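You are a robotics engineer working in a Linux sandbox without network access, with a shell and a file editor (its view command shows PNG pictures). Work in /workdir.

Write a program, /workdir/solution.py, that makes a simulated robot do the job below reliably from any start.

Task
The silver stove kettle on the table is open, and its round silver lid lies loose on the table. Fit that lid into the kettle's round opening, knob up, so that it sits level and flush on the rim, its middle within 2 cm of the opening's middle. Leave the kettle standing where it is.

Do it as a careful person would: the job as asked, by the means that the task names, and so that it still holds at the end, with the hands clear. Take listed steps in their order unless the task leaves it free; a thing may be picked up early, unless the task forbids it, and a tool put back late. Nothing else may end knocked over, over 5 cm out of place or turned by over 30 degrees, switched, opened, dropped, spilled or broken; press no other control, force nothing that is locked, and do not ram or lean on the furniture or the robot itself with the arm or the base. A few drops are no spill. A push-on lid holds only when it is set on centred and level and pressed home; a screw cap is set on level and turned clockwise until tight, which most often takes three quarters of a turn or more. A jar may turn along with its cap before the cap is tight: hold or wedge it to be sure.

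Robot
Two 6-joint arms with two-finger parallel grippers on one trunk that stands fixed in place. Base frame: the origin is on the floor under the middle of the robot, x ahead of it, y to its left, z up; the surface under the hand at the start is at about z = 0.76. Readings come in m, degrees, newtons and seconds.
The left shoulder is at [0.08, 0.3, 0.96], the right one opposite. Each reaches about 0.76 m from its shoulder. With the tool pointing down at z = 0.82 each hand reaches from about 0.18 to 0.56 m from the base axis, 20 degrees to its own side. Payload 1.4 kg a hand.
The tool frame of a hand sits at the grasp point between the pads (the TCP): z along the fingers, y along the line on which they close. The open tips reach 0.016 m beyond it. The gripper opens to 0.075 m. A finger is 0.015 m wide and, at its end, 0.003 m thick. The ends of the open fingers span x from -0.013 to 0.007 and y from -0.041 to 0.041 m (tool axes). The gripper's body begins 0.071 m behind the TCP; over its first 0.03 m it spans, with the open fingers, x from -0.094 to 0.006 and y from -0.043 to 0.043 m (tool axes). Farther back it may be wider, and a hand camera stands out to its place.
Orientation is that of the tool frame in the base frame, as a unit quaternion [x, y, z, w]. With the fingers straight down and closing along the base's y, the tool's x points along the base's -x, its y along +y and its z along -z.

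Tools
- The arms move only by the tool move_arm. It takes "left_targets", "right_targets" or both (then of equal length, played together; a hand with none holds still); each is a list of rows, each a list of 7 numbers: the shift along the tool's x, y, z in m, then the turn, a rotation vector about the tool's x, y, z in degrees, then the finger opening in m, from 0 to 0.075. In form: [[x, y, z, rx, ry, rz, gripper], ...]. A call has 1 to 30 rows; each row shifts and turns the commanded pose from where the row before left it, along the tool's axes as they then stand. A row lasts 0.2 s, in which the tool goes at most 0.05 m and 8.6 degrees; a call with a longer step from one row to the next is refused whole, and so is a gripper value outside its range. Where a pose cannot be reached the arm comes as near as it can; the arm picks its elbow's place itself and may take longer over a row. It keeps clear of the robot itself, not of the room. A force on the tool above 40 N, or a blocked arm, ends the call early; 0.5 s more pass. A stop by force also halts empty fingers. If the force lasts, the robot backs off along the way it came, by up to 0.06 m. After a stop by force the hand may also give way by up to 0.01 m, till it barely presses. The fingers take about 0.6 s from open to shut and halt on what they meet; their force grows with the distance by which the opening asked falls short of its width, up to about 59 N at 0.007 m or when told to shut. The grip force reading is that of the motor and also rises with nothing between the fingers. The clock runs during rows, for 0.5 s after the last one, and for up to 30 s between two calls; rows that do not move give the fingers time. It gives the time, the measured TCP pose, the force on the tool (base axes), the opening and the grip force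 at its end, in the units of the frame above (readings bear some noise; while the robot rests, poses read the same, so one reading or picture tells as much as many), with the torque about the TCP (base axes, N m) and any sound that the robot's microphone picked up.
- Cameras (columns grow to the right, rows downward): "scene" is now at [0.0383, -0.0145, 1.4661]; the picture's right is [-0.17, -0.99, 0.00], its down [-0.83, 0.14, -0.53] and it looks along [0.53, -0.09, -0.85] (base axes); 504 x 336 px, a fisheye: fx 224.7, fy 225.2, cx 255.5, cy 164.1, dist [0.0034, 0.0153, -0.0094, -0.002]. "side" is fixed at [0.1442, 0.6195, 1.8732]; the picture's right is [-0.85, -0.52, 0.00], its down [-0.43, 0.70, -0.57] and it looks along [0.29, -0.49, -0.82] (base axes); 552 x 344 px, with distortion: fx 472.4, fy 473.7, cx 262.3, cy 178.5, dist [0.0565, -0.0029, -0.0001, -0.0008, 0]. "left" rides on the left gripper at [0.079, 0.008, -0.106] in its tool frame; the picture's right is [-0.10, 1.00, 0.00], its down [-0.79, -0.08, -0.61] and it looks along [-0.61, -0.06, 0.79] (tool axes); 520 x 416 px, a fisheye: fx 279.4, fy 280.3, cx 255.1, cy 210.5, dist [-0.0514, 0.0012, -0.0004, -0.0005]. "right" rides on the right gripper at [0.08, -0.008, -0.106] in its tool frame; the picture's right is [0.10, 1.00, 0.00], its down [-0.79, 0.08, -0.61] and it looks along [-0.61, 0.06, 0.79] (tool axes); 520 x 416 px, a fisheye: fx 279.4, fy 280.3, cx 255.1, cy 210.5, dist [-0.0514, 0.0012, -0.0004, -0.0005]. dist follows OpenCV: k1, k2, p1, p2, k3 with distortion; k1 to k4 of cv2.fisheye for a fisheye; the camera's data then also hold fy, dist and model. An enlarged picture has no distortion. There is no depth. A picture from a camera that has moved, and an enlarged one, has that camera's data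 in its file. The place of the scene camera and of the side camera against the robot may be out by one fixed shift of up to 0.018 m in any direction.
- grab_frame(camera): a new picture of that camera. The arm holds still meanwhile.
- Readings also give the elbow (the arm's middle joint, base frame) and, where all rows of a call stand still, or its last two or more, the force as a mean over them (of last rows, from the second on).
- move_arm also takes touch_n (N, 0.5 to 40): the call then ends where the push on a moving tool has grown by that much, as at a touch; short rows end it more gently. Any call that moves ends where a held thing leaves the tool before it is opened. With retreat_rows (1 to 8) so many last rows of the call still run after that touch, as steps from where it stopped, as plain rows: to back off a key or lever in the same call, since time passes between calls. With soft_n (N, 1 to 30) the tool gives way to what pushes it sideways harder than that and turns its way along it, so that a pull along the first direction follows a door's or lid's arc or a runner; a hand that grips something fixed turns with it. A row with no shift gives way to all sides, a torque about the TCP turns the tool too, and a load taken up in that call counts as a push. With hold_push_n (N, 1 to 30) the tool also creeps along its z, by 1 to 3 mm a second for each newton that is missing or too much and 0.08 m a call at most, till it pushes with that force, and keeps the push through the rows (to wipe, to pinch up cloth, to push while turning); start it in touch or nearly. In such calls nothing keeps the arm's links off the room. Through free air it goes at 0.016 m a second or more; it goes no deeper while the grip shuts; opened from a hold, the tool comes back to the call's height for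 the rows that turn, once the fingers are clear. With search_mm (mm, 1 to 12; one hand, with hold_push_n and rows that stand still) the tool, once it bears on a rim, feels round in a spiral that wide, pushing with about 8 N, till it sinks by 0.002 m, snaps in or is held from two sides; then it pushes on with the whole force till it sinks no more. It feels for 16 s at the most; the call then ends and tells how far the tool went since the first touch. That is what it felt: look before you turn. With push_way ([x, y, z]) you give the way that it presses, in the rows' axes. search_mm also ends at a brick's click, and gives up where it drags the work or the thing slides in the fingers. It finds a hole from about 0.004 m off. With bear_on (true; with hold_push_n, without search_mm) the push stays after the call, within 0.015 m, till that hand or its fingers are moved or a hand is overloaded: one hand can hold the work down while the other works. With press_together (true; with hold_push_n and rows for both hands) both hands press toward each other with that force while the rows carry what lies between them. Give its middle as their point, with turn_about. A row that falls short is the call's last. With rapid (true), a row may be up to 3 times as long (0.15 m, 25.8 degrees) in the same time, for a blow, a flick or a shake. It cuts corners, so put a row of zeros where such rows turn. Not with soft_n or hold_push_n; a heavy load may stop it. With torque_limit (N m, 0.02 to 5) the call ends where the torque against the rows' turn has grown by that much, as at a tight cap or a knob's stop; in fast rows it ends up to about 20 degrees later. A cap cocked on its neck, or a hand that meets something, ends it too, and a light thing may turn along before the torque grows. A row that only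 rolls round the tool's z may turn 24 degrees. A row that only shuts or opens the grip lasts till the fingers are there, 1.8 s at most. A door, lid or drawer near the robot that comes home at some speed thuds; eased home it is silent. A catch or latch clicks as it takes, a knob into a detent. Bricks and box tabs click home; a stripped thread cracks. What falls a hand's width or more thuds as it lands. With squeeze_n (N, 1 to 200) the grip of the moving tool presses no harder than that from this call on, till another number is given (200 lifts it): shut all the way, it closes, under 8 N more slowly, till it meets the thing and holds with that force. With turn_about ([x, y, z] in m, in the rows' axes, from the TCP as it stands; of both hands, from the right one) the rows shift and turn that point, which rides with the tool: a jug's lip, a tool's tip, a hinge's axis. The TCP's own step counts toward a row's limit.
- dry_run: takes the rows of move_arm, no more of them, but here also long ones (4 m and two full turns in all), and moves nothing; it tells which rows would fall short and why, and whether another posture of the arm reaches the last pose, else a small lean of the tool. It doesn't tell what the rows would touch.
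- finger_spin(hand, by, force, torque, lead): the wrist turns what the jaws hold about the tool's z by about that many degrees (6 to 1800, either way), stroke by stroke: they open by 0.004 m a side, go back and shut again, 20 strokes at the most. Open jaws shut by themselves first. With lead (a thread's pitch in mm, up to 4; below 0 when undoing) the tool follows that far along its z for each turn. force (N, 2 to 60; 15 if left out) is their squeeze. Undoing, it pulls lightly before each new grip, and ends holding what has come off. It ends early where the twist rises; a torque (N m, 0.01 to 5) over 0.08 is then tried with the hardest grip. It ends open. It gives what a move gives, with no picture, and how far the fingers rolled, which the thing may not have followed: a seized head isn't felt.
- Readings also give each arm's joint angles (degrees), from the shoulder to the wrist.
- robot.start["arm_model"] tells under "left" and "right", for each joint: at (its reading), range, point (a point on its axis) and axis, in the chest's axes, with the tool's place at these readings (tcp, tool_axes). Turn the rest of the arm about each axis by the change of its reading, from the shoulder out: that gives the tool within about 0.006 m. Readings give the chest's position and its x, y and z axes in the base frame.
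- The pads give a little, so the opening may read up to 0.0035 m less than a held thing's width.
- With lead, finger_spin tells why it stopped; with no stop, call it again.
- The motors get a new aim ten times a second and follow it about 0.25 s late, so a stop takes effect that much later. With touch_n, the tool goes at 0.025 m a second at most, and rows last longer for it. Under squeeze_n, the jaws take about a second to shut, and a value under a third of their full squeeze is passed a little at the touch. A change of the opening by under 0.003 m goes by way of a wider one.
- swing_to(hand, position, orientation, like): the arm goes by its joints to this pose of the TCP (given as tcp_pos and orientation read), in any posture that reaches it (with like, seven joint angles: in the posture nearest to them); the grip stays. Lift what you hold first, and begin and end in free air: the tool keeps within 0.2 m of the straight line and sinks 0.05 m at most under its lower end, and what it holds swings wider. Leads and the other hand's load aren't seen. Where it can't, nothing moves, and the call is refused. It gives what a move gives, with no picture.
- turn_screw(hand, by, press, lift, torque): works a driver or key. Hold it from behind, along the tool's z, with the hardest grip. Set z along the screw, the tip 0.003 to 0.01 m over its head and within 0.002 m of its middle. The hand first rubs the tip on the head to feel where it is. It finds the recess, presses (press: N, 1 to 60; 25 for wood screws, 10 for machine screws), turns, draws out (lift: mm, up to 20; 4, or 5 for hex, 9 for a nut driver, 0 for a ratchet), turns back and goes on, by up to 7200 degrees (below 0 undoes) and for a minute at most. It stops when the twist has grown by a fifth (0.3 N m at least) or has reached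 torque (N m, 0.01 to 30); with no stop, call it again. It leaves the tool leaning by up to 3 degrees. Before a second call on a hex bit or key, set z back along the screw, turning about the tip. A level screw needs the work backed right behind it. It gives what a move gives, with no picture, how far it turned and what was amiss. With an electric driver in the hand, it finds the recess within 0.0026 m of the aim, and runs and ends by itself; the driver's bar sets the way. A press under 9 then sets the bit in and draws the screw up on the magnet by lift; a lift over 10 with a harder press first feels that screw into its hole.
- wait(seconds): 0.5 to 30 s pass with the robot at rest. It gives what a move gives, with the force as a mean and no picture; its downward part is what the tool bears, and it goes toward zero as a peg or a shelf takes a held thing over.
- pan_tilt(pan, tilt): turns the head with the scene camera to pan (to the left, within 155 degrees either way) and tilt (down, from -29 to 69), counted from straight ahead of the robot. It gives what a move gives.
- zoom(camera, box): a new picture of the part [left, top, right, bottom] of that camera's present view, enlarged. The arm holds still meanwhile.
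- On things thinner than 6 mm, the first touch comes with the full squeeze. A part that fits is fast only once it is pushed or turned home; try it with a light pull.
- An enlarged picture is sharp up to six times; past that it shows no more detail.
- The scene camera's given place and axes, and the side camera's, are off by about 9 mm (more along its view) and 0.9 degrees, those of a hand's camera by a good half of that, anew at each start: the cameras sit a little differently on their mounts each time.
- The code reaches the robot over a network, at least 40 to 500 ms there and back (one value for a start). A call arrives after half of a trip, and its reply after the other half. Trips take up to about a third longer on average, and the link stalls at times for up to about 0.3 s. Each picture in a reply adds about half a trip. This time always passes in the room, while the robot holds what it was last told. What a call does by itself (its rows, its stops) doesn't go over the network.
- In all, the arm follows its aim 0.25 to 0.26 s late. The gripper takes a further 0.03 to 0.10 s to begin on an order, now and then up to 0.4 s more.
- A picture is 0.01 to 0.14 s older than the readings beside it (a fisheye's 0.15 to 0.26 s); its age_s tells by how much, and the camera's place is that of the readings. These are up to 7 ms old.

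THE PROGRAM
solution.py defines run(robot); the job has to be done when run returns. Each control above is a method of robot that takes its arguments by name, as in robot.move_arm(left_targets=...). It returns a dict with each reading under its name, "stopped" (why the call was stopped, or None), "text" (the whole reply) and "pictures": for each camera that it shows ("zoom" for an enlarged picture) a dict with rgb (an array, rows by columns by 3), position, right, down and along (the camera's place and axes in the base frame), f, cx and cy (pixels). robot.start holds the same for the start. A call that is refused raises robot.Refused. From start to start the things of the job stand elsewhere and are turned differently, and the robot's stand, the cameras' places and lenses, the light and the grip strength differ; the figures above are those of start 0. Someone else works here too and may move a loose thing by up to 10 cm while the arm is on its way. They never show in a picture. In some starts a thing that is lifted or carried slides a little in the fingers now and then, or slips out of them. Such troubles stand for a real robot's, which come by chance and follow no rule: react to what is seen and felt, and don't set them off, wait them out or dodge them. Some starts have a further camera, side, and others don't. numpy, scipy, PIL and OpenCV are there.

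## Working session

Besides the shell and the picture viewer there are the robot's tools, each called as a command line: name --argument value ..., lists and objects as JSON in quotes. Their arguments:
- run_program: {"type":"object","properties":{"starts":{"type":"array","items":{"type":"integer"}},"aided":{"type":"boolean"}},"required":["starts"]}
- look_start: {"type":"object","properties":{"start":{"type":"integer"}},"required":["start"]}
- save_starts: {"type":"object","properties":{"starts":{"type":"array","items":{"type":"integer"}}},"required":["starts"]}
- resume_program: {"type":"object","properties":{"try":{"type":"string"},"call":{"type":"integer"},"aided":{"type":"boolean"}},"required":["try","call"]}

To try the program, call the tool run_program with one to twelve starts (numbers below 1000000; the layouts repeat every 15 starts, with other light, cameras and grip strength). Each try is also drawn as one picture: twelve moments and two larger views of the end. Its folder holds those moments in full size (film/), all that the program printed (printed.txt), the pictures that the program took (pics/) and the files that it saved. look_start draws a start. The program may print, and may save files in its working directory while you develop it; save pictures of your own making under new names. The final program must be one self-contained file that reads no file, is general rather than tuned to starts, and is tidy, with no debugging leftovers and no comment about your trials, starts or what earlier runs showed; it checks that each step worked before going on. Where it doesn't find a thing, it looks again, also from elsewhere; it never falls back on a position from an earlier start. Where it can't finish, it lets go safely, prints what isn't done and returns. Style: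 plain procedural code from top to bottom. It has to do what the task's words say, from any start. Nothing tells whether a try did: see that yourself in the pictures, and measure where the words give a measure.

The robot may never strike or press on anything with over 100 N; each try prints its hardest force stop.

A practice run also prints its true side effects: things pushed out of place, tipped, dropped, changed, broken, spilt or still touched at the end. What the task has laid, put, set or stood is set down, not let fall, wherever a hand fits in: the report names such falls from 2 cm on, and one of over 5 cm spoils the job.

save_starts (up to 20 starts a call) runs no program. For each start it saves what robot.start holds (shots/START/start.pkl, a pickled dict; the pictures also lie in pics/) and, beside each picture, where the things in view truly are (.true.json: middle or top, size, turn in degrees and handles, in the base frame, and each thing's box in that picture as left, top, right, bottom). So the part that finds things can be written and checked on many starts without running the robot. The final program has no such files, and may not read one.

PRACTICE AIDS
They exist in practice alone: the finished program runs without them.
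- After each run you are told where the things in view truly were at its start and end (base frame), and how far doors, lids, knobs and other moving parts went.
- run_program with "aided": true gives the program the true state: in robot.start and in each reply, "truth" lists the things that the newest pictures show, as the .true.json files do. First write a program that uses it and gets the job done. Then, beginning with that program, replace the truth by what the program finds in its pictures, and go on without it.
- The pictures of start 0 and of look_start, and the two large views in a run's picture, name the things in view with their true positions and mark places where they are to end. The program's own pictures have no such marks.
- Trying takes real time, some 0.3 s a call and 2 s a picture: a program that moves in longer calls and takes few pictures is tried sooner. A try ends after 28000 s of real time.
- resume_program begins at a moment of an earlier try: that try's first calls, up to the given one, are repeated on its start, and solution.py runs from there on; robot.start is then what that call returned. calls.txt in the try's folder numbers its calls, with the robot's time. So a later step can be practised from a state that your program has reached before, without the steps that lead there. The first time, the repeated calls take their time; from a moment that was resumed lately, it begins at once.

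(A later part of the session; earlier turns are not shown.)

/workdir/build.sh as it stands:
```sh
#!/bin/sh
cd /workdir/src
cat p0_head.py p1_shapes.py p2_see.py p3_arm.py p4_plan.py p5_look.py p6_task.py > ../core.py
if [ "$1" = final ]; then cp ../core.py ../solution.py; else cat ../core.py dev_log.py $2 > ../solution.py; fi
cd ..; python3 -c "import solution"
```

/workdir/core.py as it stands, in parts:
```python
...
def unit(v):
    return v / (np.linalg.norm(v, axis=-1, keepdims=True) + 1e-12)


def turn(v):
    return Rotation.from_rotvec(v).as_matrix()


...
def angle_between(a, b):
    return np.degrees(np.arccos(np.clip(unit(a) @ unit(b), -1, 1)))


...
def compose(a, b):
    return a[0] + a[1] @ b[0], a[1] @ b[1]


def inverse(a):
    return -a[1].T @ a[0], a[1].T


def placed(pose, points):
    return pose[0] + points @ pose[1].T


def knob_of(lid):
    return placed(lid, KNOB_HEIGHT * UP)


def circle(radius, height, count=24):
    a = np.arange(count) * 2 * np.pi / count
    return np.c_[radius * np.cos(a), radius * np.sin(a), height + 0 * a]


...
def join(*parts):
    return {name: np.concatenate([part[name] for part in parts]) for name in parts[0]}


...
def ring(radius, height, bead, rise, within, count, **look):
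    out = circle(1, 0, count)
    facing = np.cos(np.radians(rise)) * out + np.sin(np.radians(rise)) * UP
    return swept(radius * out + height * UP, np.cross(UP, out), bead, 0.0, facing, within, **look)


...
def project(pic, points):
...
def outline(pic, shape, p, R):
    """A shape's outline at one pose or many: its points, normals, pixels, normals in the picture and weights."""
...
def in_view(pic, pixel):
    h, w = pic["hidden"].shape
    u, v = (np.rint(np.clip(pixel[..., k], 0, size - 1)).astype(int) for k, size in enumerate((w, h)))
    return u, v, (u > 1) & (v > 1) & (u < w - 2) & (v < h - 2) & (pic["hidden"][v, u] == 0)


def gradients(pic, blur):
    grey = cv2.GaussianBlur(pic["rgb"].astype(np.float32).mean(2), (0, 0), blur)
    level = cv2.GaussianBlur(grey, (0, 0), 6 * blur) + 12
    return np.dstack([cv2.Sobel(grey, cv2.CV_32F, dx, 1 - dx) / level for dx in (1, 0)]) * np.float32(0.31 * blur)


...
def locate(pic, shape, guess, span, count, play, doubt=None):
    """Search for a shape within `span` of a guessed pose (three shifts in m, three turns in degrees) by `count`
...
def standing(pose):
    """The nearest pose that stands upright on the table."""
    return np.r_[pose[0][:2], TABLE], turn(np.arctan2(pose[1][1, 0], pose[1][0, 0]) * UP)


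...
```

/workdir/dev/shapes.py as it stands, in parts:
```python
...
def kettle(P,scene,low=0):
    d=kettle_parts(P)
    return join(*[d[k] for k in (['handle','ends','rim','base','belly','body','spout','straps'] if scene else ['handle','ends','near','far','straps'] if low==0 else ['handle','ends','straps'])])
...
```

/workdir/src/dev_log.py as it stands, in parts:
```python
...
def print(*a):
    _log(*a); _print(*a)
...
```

View /workdir/v/f.png

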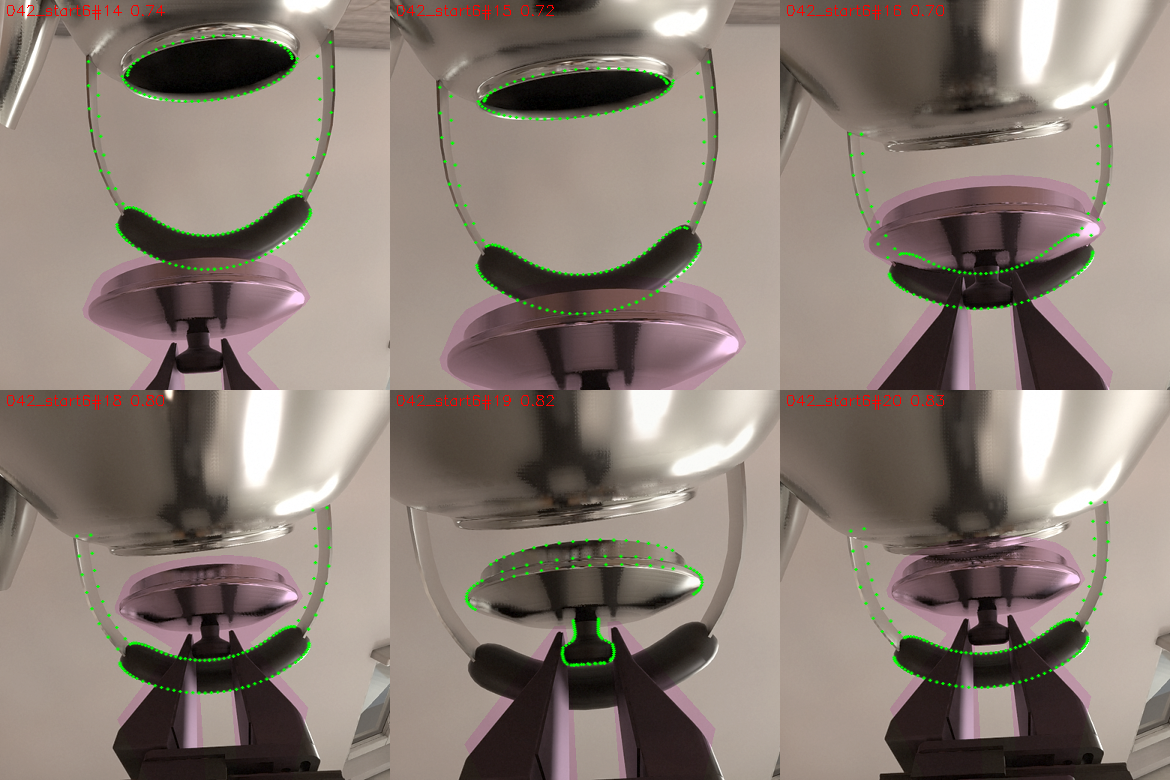

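```bash
cd /workdir && cat dev/vf.py; cat > dev/c4.py <<'EOF'
import sys,pickle,cv2,numpy as np
sys.path.insert(0,'/workdir')
import core as C
def load(run):
    F=pickle.load(open(f'/workdir/runs/{run}/fits.pkl','rb'))
    for f in F:
        for k in('rgb','hidden'): f['pic'][k]=cv2.imdecode(f['pic'][k],cv2.IMREAD_UNCHANGED)
    return F
def pairs(run):
    F=load(run); out=[]
    for i,f in enumerate(F):
        if f['shape']=='LID_FROM_SIDE' and i and F[i-1]['shape']=='HANDLE' and np.allclose(f['pic']['position'],F[i-1]['pic']['position'],atol=3e-4) and f['support']>.65:
            out.append((i,F[i-1],f,F))
    return out
if __name__=='__main__':
    ims=[]
    for run in sys.argv[1:]:
        i,k,l,F=pairs(run)[0]
        pic=k['pic']; P=C.project(pic,C.placed(k['pose'],C.circle(0.047,0.1245,48))); c=P.mean(0)
        s=900/(np.ptp(P[:,0])*1.3); M=np.array([[s,0,450-s*c[0]],[0,s,150-s*c[1]]])
        im=cv2.warpAffine(pic['rgb'],M,(900,300),flags=cv2.INTER_CUBIC)
        for p in P: cv2.circle(im,tuple(np.rint(M@np.r_[p,1]).astype(int)),1,(0,255,0),-1)
        ims.append(im)
    cv2.imwrite('/workdir/v/f.png',np.vstack([np.hstack(ims[i:i+2]) for i in range(0,len(ims),2)])[...,::-1])
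EOF
python3 dev/c4.py 023_start0 023_start1 023_start7 023_start9 023_start13 042_start6
```

```text
import sys, pickle, numpy as np, cv2
sys.path.insert(0,'/workdir')
import core as C
np.set_printoptions(linewidth=200, suppress=True, precision=1)
def load(run):
    F=pickle.load(open(f'/workdir/runs/{run}/fits.pkl','rb'))
    for f in F:
        for k in ('rgb','hidden'):
            f['pic'][k]=cv2.imdecode(f['pic'][k],cv2.IMREAD_UNCHANGED)
    return F
def shape_of(f): return getattr(C,f['shape']) if f['shape']!='fingers' else C.finger_shape(0.075)
def draw(pic, shape, pose, scale=1.5, img=None, col=(0,255,0), gain=True):
    if img is None:
        img=pic['rgb'][...,::-1].astype(np.float32)
        if gain: img=255*(img/255)**0.75
        img[pic['hidden']>0]=img[pic['hidden']>0]*[1,0.85,1]
        img=cv2.resize(img.astype(np.uint8),None,fx=scale,fy=scale,interpolation=cv2.INTER_CUBIC)
    if shape is not None:
        _,_,px,way,w=C.outline(pic,shape,*pose)
        for p in px[w>0]:
            cv2.circle(img,tuple(np.rint(((p+0.5)*scale-0.5)*4).astype(int).tolist()),4,col,-1,cv2.LINE_AA,2)
    return img
def sheet(imgs,cols,path):
    h=max(i.shape[0] for i in imgs); w=max(i.shape[1] for i in imgs)
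    rows=-(-len(imgs)//cols); S=np.zeros((rows*h,cols*w,3),np.uint8)
    for k,i in enumerate(imgs): S[k//cols*h:k//cols*h+i.shape[0],k%cols*w:k%cols*w+i.shape[1]]=i
    cv2.imwrite(path,S)
if __name__=='__main__':
    imgs=[]; cache={}
    for a in sys.argv[3:]:
        run,ids=a.split(':')
        F=cache.setdefault(run,load(run))
        for i in ids.split(','):
            f=F[int(i)]; im=draw(f['pic'],shape_of(f),f['pose'],float(sys.argv[2]))
            cv2.putText(im,f"{run}#{i} {f['support']:.2f}",(5,15),0,0.5,(0,0,255),1); imgs.append(im)
    sheet(imgs,int(sys.argv[1]),'/workdir/v/f.png')
```

View /workdir/v/f.png

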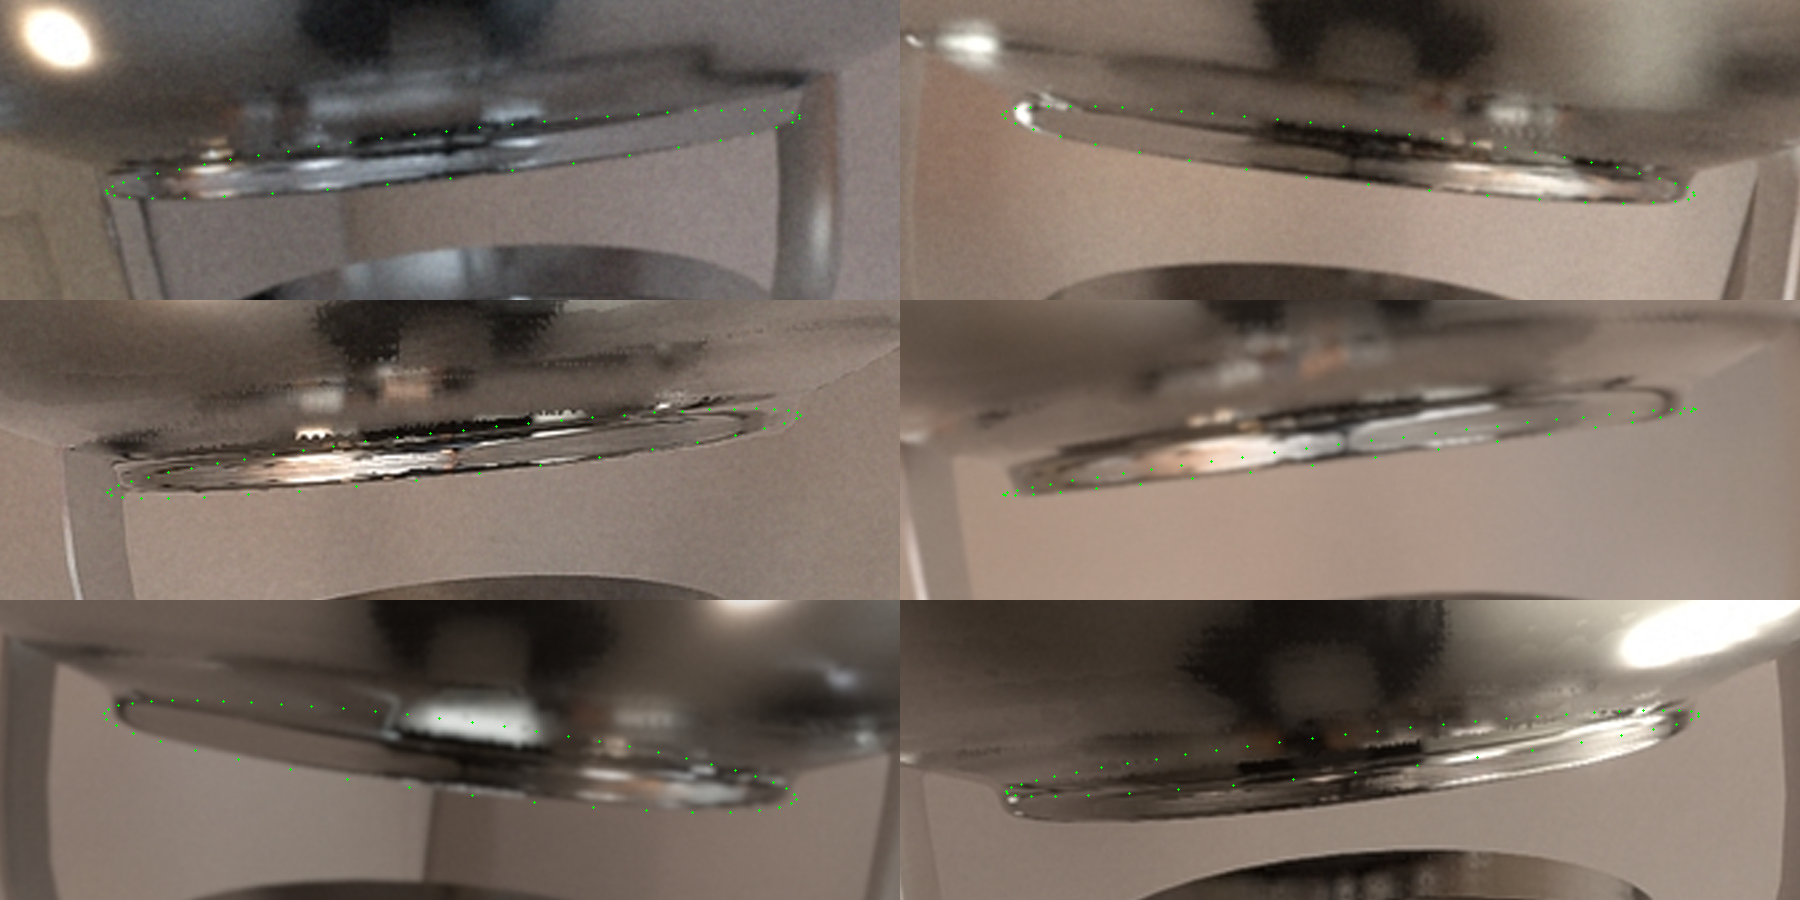

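```bash
cd /workdir && ./build.sh && cat > dev/c5.py <<'EOF'
import sys,glob,pickle,cv2,numpy as np,os
sys.path.insert(0,'/workdir'); sys.path.insert(0,'/workdir/dev')
import core as C
from c4 import pairs
np.set_printoptions(precision=1,suppress=True,linewidth=200)
def data():
    if os.path.exists('/tmp/pairs.pkl'): return pickle.load(open('/tmp/pairs.pkl','rb'))
    D=[]
    for d in sorted(glob.glob('/workdir/runs/023_*')+glob.glob('/workdir/runs/03[7-9]_*')+glob.glob('/workdir/runs/04*')):
        run=os.path.basename(d)
        for i,k,l,F in pairs(run):
            T=l['truth']
            if T.get('stove kettle lid',{}).get('tilt',0)>24: D.append((run,i,k,l))
    pickle.dump(D,open('/tmp/pairs.pkl','wb')); return D
def error(k,l,kettle):
    # knob relative to the kettle's rim, true minus seen, in the hand's level frame
    lid=C.compose(k['pic']['pose'],C.compose(C.inverse(l['pic']['pose']),l['pose']))
    rel=C.standing(kettle)[1]@C.placed(C.inverse(kettle),C.knob_of(lid))
    T=l['truth']; true=np.array(T['stove kettle lid']['handles'][0])-np.r_[T['stove kettle']['handles'][0][:2],C.TABLE]
    f=C.unit(k['pic']['pose'][1][:,2]*[1,1,0]); F=np.array([f,np.cross(C.UP,f),C.UP])
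    return 1000*F@(true-rel), T['stove kettle lid']['tilt']-C.angle_between(lid[1][:,2],kettle[1][:,2])
if __name__=='__main__':
    D=data(); E=[]
    RIM=C.ring(0.0449,0.1241,0.0015,42,48,96,weight=1.0)
    S=C.join(C.HANDLE,RIM)
    for run,i,k,l in D:
        e0=error(k,l,k['pose'])
        pose,s=C.locate(k['pic'],S,k['guess'],[0.012]*3+[3]*3,3000,0.003)
        e1=error(k,l,pose); E.append(np.r_[e0[0],e0[1],e1[0],e1[1]])
        print(run.ljust(12),i,e0[0],'%.1f'%e0[1],'|',e1[0],'%.1f'%e1[1],'%.2f'%s)
    E=np.array(E); print(E.mean(0),E.std(0))
EOF
python3 dev/c5.py
```

```text
023_start0   17 [2.7 0.4 2.2] -0.0 | [1.4 0.  1.4] -0.3 0.75
023_start1   16 [ 0.5 -0.1  1.5] -0.9 | [0.4 0.  1.1] -0.2 0.87
023_start10  16 [ 1.  -0.5  1.2] -0.2 | [ 1.2 -0.7  1.4] -0.0 0.82
023_start11  16 [ 0.7 -0.4  0.6] 0.5 | [ 0.3 -0.1  0.9] -0.3 0.78
023_start12  16 [0.  0.6 1.2] -0.9 | [-0.1  0.5  0.7] -0.1 0.87
023_start13  16 [1.2 0.3 2.1] -0.7 | [1.  0.2 1.3] 0.4 0.80
023_start14  16 [0.6 0.2 1.2] -1.0 | [0.5 0.  0.5] 0.1 0.83
023_start17  34 [ 1.2 -1.   1.3] -1.3 | [ 1.1 -1.1  0.9] -0.6 0.90
023_start6   26 [ 2.  -0.4  2.5] -1.2 | [ 1.8 -0.3  1.6] 0.4 0.89
023_start7   16 [0.2 0.7 1.7] -0.1 | [-0.2  0.5  0.8] 0.4 0.81
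023_start8   16 [0.7 0.7 2.4] -0.9 | [-0.1  0.2  1.2] 0.0 0.87
023_start9   17 [0.  0.1 1.6] -0.9 | [-0.3 -0.   0.9] -0.1 0.84
037_start6   27 [1.3 0.3 1.7] -1.3 | [0.9 0.4 1. ] -0.2 0.88
038_start8   59 [-0.1  0.5  1.5] -0.6 | [-0.5  0.3  0.9] 0.0 0.89
039_start14  27 [0.9 0.6 2.4] -1.1 | [0.5 0.3 1.4] -0.1 0.85
040_start17  27 [ 1.1 -0.2  1. ] -1.2 | [ 1.  -0.2  0.6] -0.4 0.90
041_start8   18 [0.6 1.4 2.1] -0.8 | [-0.2  0.8  0.8] 0.1 0.86
042_start6   19 [2.4 0.7 0.1] 1.7 | [2.7 0.3 1.2] 0.5 0.79
042_start6   60 [ 1.3 -0.3  2.1] -1.6 | [ 1.2 -0.5  1.1] 0.4 0.88
[ 1.   0.2  1.6 -0.7  0.7  0.   1.   0. ] [0.8 0.6 0.6 0.8 0.8 0.4 0.3 0.3]
```

```bash
cd /workdir && cat > dev/c6.py <<'EOF'
from c5 import *
D=data()
RIM=C.ring(0.0449,0.1241,0.0015,42,48,96,weight=1.0)
for name,S,span,cnt,doubt in (('rim .9',C.join(C.HANDLE,RIM),3,3000,[.007]*3+[.9]*3),('rim 1.5 span',C.join(C.HANDLE,RIM),1.5,1500,None),('rim w2',C.join(C.HANDLE,dict(RIM,weight=2*RIM['weight'])),3,3000,[.007]*3+[.9]*3),('handle',C.HANDLE,3,3000,[.007]*3+[.9]*3)):
    E=[];sup=[]
    for run,i,k,l in D:
        pose,s=C.locate(k['pic'],S,k['guess'],[0.012]*3+[span]*3,cnt,0.003,doubt)
        e=error(k,l,pose); E.append(np.r_[e[0],e[1]]); sup.append(s)
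    E=np.array(E); print(name,np.round(E.mean(0),2),np.round(E.std(0),2).tolist(),E[-2],'%.2f'%min(sup))
# robustness to a wrong first pitch
S=C.join(C.HANDLE,RIM)
for off in (-2.5,2.5):
    E=[]
    for run,i,k,l in D:
        g=k['guess']; R=C.turn(np.radians(off)*g[1][:,0]); c=C.placed(g,0.21*C.UP); g=(c+R@(g[0]-c),R@g[1])
        pose,s=C.locate(k['pic'],S,g,[0.012]*3+[3]*3,3000,0.003,[.007]*3+[.9]*3)
        e=error(k,l,pose); E.append(np.r_[e[0],e[1]])
    E=np.array(E); print(off,E[:,3],E[:,0])
EOF
cd dev && python3 c6.py
```

```text
rim .9 [ 0.5  0.1  1.  -0.2] [0.84, 0.45, 0.29, 0.34] [3.  0.5 1.4 0.8] 0.75
rim 1.5 span [ 0.5  0.1  1.  -0.2] [0.84, 0.45, 0.29, 0.34] [3.  0.5 1.4 0.8] 0.75
rim w2 [ 0.5  0.1  1.  -0.2] [0.87, 0.48, 0.32, 0.33] [3.  0.5 1.4 0.8] 0.76
handle [ 0.9  0.2  1.6 -0.7] [0.7, 0.55, 0.61, 0.76] [2.4 0.7 0.1 1.7] 0.77
-2.5 [ 2.  -2.4  1.7 -0.6  0.4  1.1  0.9 -2.5  0.8 -1.9  1.2  1.3  1.1  2.8  0.7 -2.4  1.2  4.3  0.5] [ 4.  -3.1  3.2 -0.   0.5  2.2  1.4 -1.7  2.2 -2.6  1.1  0.3  1.2  1.2  1.4 -1.6  1.1  1.9  1. ]
2.5 [-1.9  0.3 -1.6  3.1 -2.3 -2.  -2.7 -0.1 -3.   1.5 -2.9 -2.4 -3.2 -2.  -2.9 -0.  -2.7 -0.5 -3.7] [-0.6  1.1 -1.1  1.4 -3.6 -3.3 -3.7  1.5 -3.9  0.9  1.  -2.8 -3.3 -3.2 -4.3  1.4  0.7  1.3 -4. ]
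```

```bash
cd /workdir && cat > dev/c7.py <<'EOF'
from c5 import *
from c4 import load
D=data()
RIM=C.ring(0.0449,0.1241,0.0015,42,48,96)
S=C.join(C.HANDLE,RIM)
def scan(pic,kettle):
    grip=C.placed(kettle,0.205*C.UP); side=C.unit(np.cross(pic['pose'][0]-grip,C.UP))
    ang=np.arange(-5,5.01,0.125)
    R=C.turn(np.radians(ang)[:,None]*side); p=grip+R@(kettle[0]-grip); R=R@kettle[1]
    _,_,px,way,w=C.outline(pic,RIM,p,R)
    u,v,shown=C.in_view(pic,px); g=C.gradients(pic,1.2)[v,u]
    rise=np.abs((g*way).sum(-1)); size=np.hypot(g[...,0],g[...,1])+1e-6
    clear=rise/np.hypot(size,0.05)*(rise/size)**6; w=w*shown
    return ang,p,R,(clear*w).sum(1)/np.maximum(w.sum(1),10),px[:,:,1].mean(1)
if __name__=='__main__':
  for run,i,k,l in D:
    ang,p,R,sc,row=scan(k['pic'],k['pose'])
    print(run.ljust(12),''.join(str(min(9,int(10*x))) for x in sc),'%.0f %.0f'%(row[0],row[-1]))
    F=load(run)
    j=max(n for n in range(i) if F[n]['shape']=='OPEN_KETTLE')+1
    ang,p,R,sc,row=scan(F[j]['pic'],F[j]['pose'])
    print('  before    ',''.join(str(min(9,int(10*x))) for x in sc))
EOF
cd dev && python3 c7.py
```

```text
023_start0   222333333332333221223444445555566777766543111110000000000000001001111111111110111 181 187
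  before     655555555444444443332222211111222222223334444556777777765432221111000000000000000
023_start1   444445544433322222223333455577778899988654322110000000000000000000000000000000000 179 186
  before     777777777666555555455444466777888888887654332222211110100000000000000000000000000
023_start10  555555555566655544432211223334455666667888888764332211110000000000000000000000000 190 196
  before     000011111111111111111111122234432111110000000000000000000000000000000000000000000
023_start11  545555444566667776666665433311222222333444556666665432211111110000000000000000000 177 184
  before     000000000011111111111112222223345567777888888877777766666666677777765543210000000
023_start12  555544333333333333444444445566777766654322111110000000000000000000000000000000000 197 204
  before     433444444444332222233334433444556677888765433222111111111001000000000000000000000
023_start13  434443322221112223445567778888888777654322111100000000000000000000000000000000000 204 211
  before     112223334444433333222334565666778888788887765433222111000000000000000000000000000
023_start14  666677777766655554444456677887878777653221110000000000000000000000000000000000000 214 219
  before     777777777777777665555456677888887777653322211110000000000000000000000000000000000
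023_start17  666665555444332212233344445556788888887643222111100000000000000000000000000000000 180 186
  before     777776655566666666678888888887543221111000000000000000000000000000000000000000000
023_start6   677778777778888888777778888888776433211111100000000000000000000000000000000000000 181 186
  before     666666666555555566666655544322211111000000000000000000000000000000000000000000000
023_start7   444443333333344433344556666666566654332111111111100000000000000000000000000000000 184 190
  before     111111122222223334455667788888888766532110000000000000000000000000000000000000000
023_start8   667777777777666665656677887787775332111110000000000000000000000000000000000000000 197 202
  before     444333222223344566666677888888887754322111100000000000000000000000000000000000000
023_start9   333344455667778888888888888888888877654221100000000000000000000000000000000000000 196 200
  before     888889888887777665656666888999999877643221100000000000000000000000000000000000000
037_start6   223333445566677777777777777777788776432110000000000000000000000000000000000000000 181 186
  before     222222223334455666676665553322111111000000000000000000000000000000000000000000000
038_start8   767777788887766655444444545467777777777664432211101000000000000000000000000000000 189 194
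  before     112222223334445566677777787877878888776654332211111100000000000000000000000000000
039_start14  222222221112222344555678888788776643222110000000000000000000000000000000000000000 203 210
  before     888888877777665555555566667788888888766532221100000000000000000000000000000000000
040_start17  222223333333332212223334445667788888887643221111100000000000000000000000000000000 179 185
  before     233445677788888888888887776432111000000000000000000000000000000000000000000000000
041_start8   656666555544456666666777777777664322221111100000000000000000000000000000000000000 200 206
  before     788888888888777667677776667778888877765333221111000000000000000000000000000000000
042_start6   555555544433344444444556555555554444433222223344455567877666554322222221111111000 193 198
  before     222222211111112222333333333333333333331122233334445667888888776443221111111000000
042_start6   223334455667777788888777777877777643322111000000000000000000000000000000000000000 177 182
  before     777666666656666666655543322211111100000000000000000000000000000000000000000000000
```

```bash
cd /workdir; ls; wc -l src/*.py; cat build.sh; cat src/p0_head.py src/p1_shapes.py
```

```text
build.sh
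core.py
dev
geo.py
kin.py
lib.py
pics
reach.py
runs
sheet.py
shots
solution.py
src
src_v1
src_v2
start0
t2.py
t3.py
t_seat.py
v
   68 src/dev_log.py
   84 src/p0_head.py
   83 src/p1_shapes.py
  142 src/p2_see.py
  150 src/p3_arm.py
  148 src/p4_plan.py
  169 src/p5_look.py
  280 src/p6_task.py
   20 src/x1.py
   20 src/x2.py
   30 src/x3.py
   10 src/x4.py
 1204 total
#!/bin/sh
cd /workdir/src
cat p0_head.py p1_shapes.py p2_see.py p3_arm.py p4_plan.py p5_look.py p6_task.py > ../core.py
if [ "$1" = final ]; then cp ../core.py ../solution.py; else cat ../core.py dev_log.py $2 > ../solution.py; fi
cd ..; python3 -c "import solution"
"""Fit the loose silver lid into the stove kettle's opening.

The kettle's handle arches over the opening, so the lid is held by its knob and brought in from the
side, tilted. Its low edge is set on the rim, and a light grip lets it hinge down until it lies flush.
Things are found by matching outlines of their shapes to the edges in the pictures.
"""
from types import SimpleNamespace

import cv2
import numpy as np
from scipy.spatial.transform import Rotation

ACROSS, UP = np.array([0.0, 1.0, 0.0]), np.array([0.0, 0.0, 1.0])
TABLE = 0.76
RIM_RADIUS, RIM_HEIGHT = 0.044, 0.1255
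FLANGE_RADIUS, FLANGE_HEIGHT = 0.0435, 0.007
KNOB_HEIGHT = 0.033
SEATED_KNOB = RIM_HEIGHT - FLANGE_HEIGHT + KNOB_HEIGHT
GRASP = np.array([-0.001, 0.0, 0.005])  # the knob's place between the pads, in tool axes
PICK_PITCH = 38.0
WIDE, OPEN, LOOSE, SHUT = 0.075, 0.055, 0.035, 0.0
FIRM_SQUEEZE, LIGHT_SQUEEZE = 25, 2
SAG = np.radians([0.0, 1.2, 1.5, 1.8, 0.0, 0.0])  # true joint angles less their readings
FRICTION = np.radians([0.27, 0.42, 0.4, 0.42, 0.33, 0.3])  # how far a moving joint trails its aim


class Setback(Exception):
    """A step did not work out."""


# ---------------------------------------------------------------- geometry

def unit(v):
    return v / (np.linalg.norm(v, axis=-1, keepdims=True) + 1e-12)


def turn(v):
    return Rotation.from_rotvec(v).as_matrix()


def turn_vector(R):
    return Rotation.from_matrix(R).as_rotvec()


def angle_between(a, b):
    return np.degrees(np.arccos(np.clip(unit(a) @ unit(b), -1, 1)))


def ahead(heading):
    return np.array([np.cos(np.radians(heading)), np.sin(np.radians(heading)), 0.0])


def tool_axes(heading, pitch):
    """Fingers pointing `pitch` degrees below the level, closing sideways, with the camera underneath."""
    z = np.cos(np.radians(pitch)) * ahead(heading) - np.sin(np.radians(pitch)) * UP
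    y = ahead(heading + 90)
    return np.c_[np.cross(y, z), y, z]


def compose(a, b):
    return a[0] + a[1] @ b[0], a[1] @ b[1]


def inverse(a):
    return -a[1].T @ a[0], a[1].T


def placed(pose, points):
    return pose[0] + points @ pose[1].T


def knob_of(lid):
    return placed(lid, KNOB_HEIGHT * UP)


def circle(radius, height, count=24):
    a = np.arange(count) * 2 * np.pi / count
    return np.c_[radius * np.cos(a), radius * np.sin(a), height + 0 * a]


def corners(*spans):
    return np.stack(np.meshgrid(*spans), -1).reshape(-1, 3)


# ---------------------------------------------------------------- shapes

def join(*parts):
    return {name: np.concatenate([part[name] for part in parts]) for name in parts[0]}


def swept(centre, axis, radius, slope=0.0, facing=UP, within=180, dark=0, weight=1.0):
    """A round surface, given by cross-sections. Its outline counts where the surface's normal lies `within`
    so many degrees of `facing`. `dark` is 1 if it is darker than what lies beyond, -1 if lighter, else 0."""
    ones = np.ones(len(centre))
    part = dict(centre=centre, axis=unit(axis) + 0 * centre, facing=unit(facing) + 0 * centre, radius=radius * ones,
                slope=slope * ones, limit=np.cos(np.radians(within)) * ones, dark=dark * ones, weight=weight * ones)
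    return join(dict(part, side=ones), dict(part, side=-ones))


def ring(radius, height, bead, rise, within, count, **look):
    out = circle(1, 0, count)
    facing = np.cos(np.radians(rise)) * out + np.sin(np.radians(rise)) * UP
    return swept(radius * out + height * UP, np.cross(UP, out), bead, 0.0, facing, within, **look)


def tube(points, radius, count, **look):
    lengths = np.r_[0, np.cumsum(np.linalg.norm(np.diff(points, axis=0), axis=1))]
    s = np.linspace(0, lengths[-1], count)
    centre = np.stack([np.interp(s, lengths, column) for column in np.transpose(points)], -1)
    radius = np.interp(s, lengths, radius + 0 * lengths)
    return swept(centre, np.gradient(centre, axis=0), radius, -np.gradient(radius, s), **look)


def turned(heights, radii, count, **look):
    return tube(np.outer(heights, UP), np.array(radii), count, **look)


def handle_shape():
    """The kettle's dark grip, oval with rounded ends, and the two straps that carry it."""
    a, cap = np.linspace(-0.667, 0.667, 27), np.radians(np.arange(10, 81, 10))
    arc = np.c_[0.0775 * np.sin(a), 0 * a, 0.2134 - 0.0775 * (1 - np.cos(a)) + 0.001 * a ** 4]
    along = np.c_[np.cos(a), 0 * a, -np.sin(a)]
    strap = np.c_[[0.0613, 0.065, 0.0668, 0.0648, 0.0593], np.zeros(5), [0.118, 0.133, 0.151, 0.167, 0.181]]
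    parts = []
    for flank in (-ACROSS, ACROSS):
        look = dict(facing=flank, within=90, dark=1, weight=1.5)
        parts.append(swept(arc + 0.0022 * flank, along, 0.0105, **look))
        for end, out in ((arc[0], -along[0]), (arc[-1], along[-1])):
            parts.append(swept(end + 0.0022 * flank + 0.0143 * np.outer(np.sin(cap), out), out,
                               0.005 + 0.0054 * np.cos(cap), 0.378 * np.tan(cap), **look))
            parts.append(tube(strap * [np.sign(end[0]), 1, 1] + 0.0068 * flank, 0.0007, 8,
                              facing=flank, within=90, weight=0.3))
    return join(*parts)


def finger_shape(opening):
    inner = np.array([[0.005, 0, 0.016], [-0.0048, 0, 0.016], [-0.0156, 0, 0.005], [-0.0386, 0, -0.03]])
    outer = np.array([[0.007, 0.0018, 0.015], [0.007, 0.0066, -0.0127], [0.007, 0.0151, -0.033]])
    tip = np.array([[0.0056, 0.0008, 0.016], [0.0056, 0.0018, 0.016]])
    parts = []
    for s in (-1, 1):
        a, b, c = ((edge + opening / 2 * ACROSS) * [1, s, 1] for edge in (inner, outer, tip))
        parts += [tube(a, 0, 20, facing=-s * ACROSS, within=90, weight=0.5),
                  tube(b, 0, 20, facing=s * ACROSS, within=90, dark=1), tube(c, 0, 2, within=90, dark=1, weight=3)]
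    return join(*parts)


HANDLE = handle_shape()
OPEN_KETTLE = join(HANDLE, ring(0.0449, 0.1241, 0.0015, 135, 45, 64, dark=-1),
                   ring(0.0462, 0.1235, 0, 225, 45, 64, dark=-1, weight=0.5))
KETTLE_FROM_ABOVE = join(
    HANDLE, ring(0.0447, RIM_HEIGHT, 0, 180, 90, 64, weight=1.5), ring(0.0965, 0.0054, 0.004, -45, 45, 64, weight=0.5),
    ring(0.0895, 0.0324, 0.01, 10, 12, 64, weight=0.5), turned([0.045, 0.075, 0.102], [0.0994, 0.087, 0.0697], 10, weight=0.3),
    tube([[-0.0839, 0, 0.0754], [-0.0988, 0, 0.0997], [-0.1186, 0, 0.1253]], np.array([0.017, 0.0156, 0.0122]), 10, weight=0.7))
LID_TOP = join(ring(0.0073, 0.034, 0.003, 70, 40, 16, dark=1),
               turned([0.0175, 0.0235, 0.0262, 0.029, 0.032, 0.035, 0.0363],
                      [0.0056, 0.005, 0.0063, 0.0109, 0.0115, 0.0109, 0.0096], 22, dark=1),
               ring(0.0478, 0.0084, 0.0012, 0, 60, 96),
               ring(0.0487, 0.0095, 0, -80, 15, 64), ring(0.0485, FLANGE_HEIGHT, 0, -80, 15, 64))
LID_FROM_SIDE = join(LID_TOP, ring(0.0432, 0, 0, -75, 25, 64))
LID_FROM_ABOVE = join(ring(0.0061, 0.0311, 0.0055, 40, 50, 32, dark=1, weight=1.5), ring(0.0478, 0.0084, 0.0012, 0, 90, 72))
SMALL_LID = ring(0.042, 0.008, 0.001, 0, 90, 72)
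LID_HULL = np.vstack([circle(0.046, -0.002), circle(0.051, 0.009), circle(0.03, 0.017), circle(0.012, 0.037)])
KETTLE_HULL = np.vstack([circle(0.1, 0), circle(0.1, 0.04), circle(0.05, 0.13), [[x, 0, 0.215] for x in (-0.06, 0.06)]])
FINGER_HULL = np.vstack([corners([-0.007, 0.008], [-0.001, 0.004], [0.017]), corners([-0.07, 0.008], [-0.001, 0.026], [-0.05])])
```

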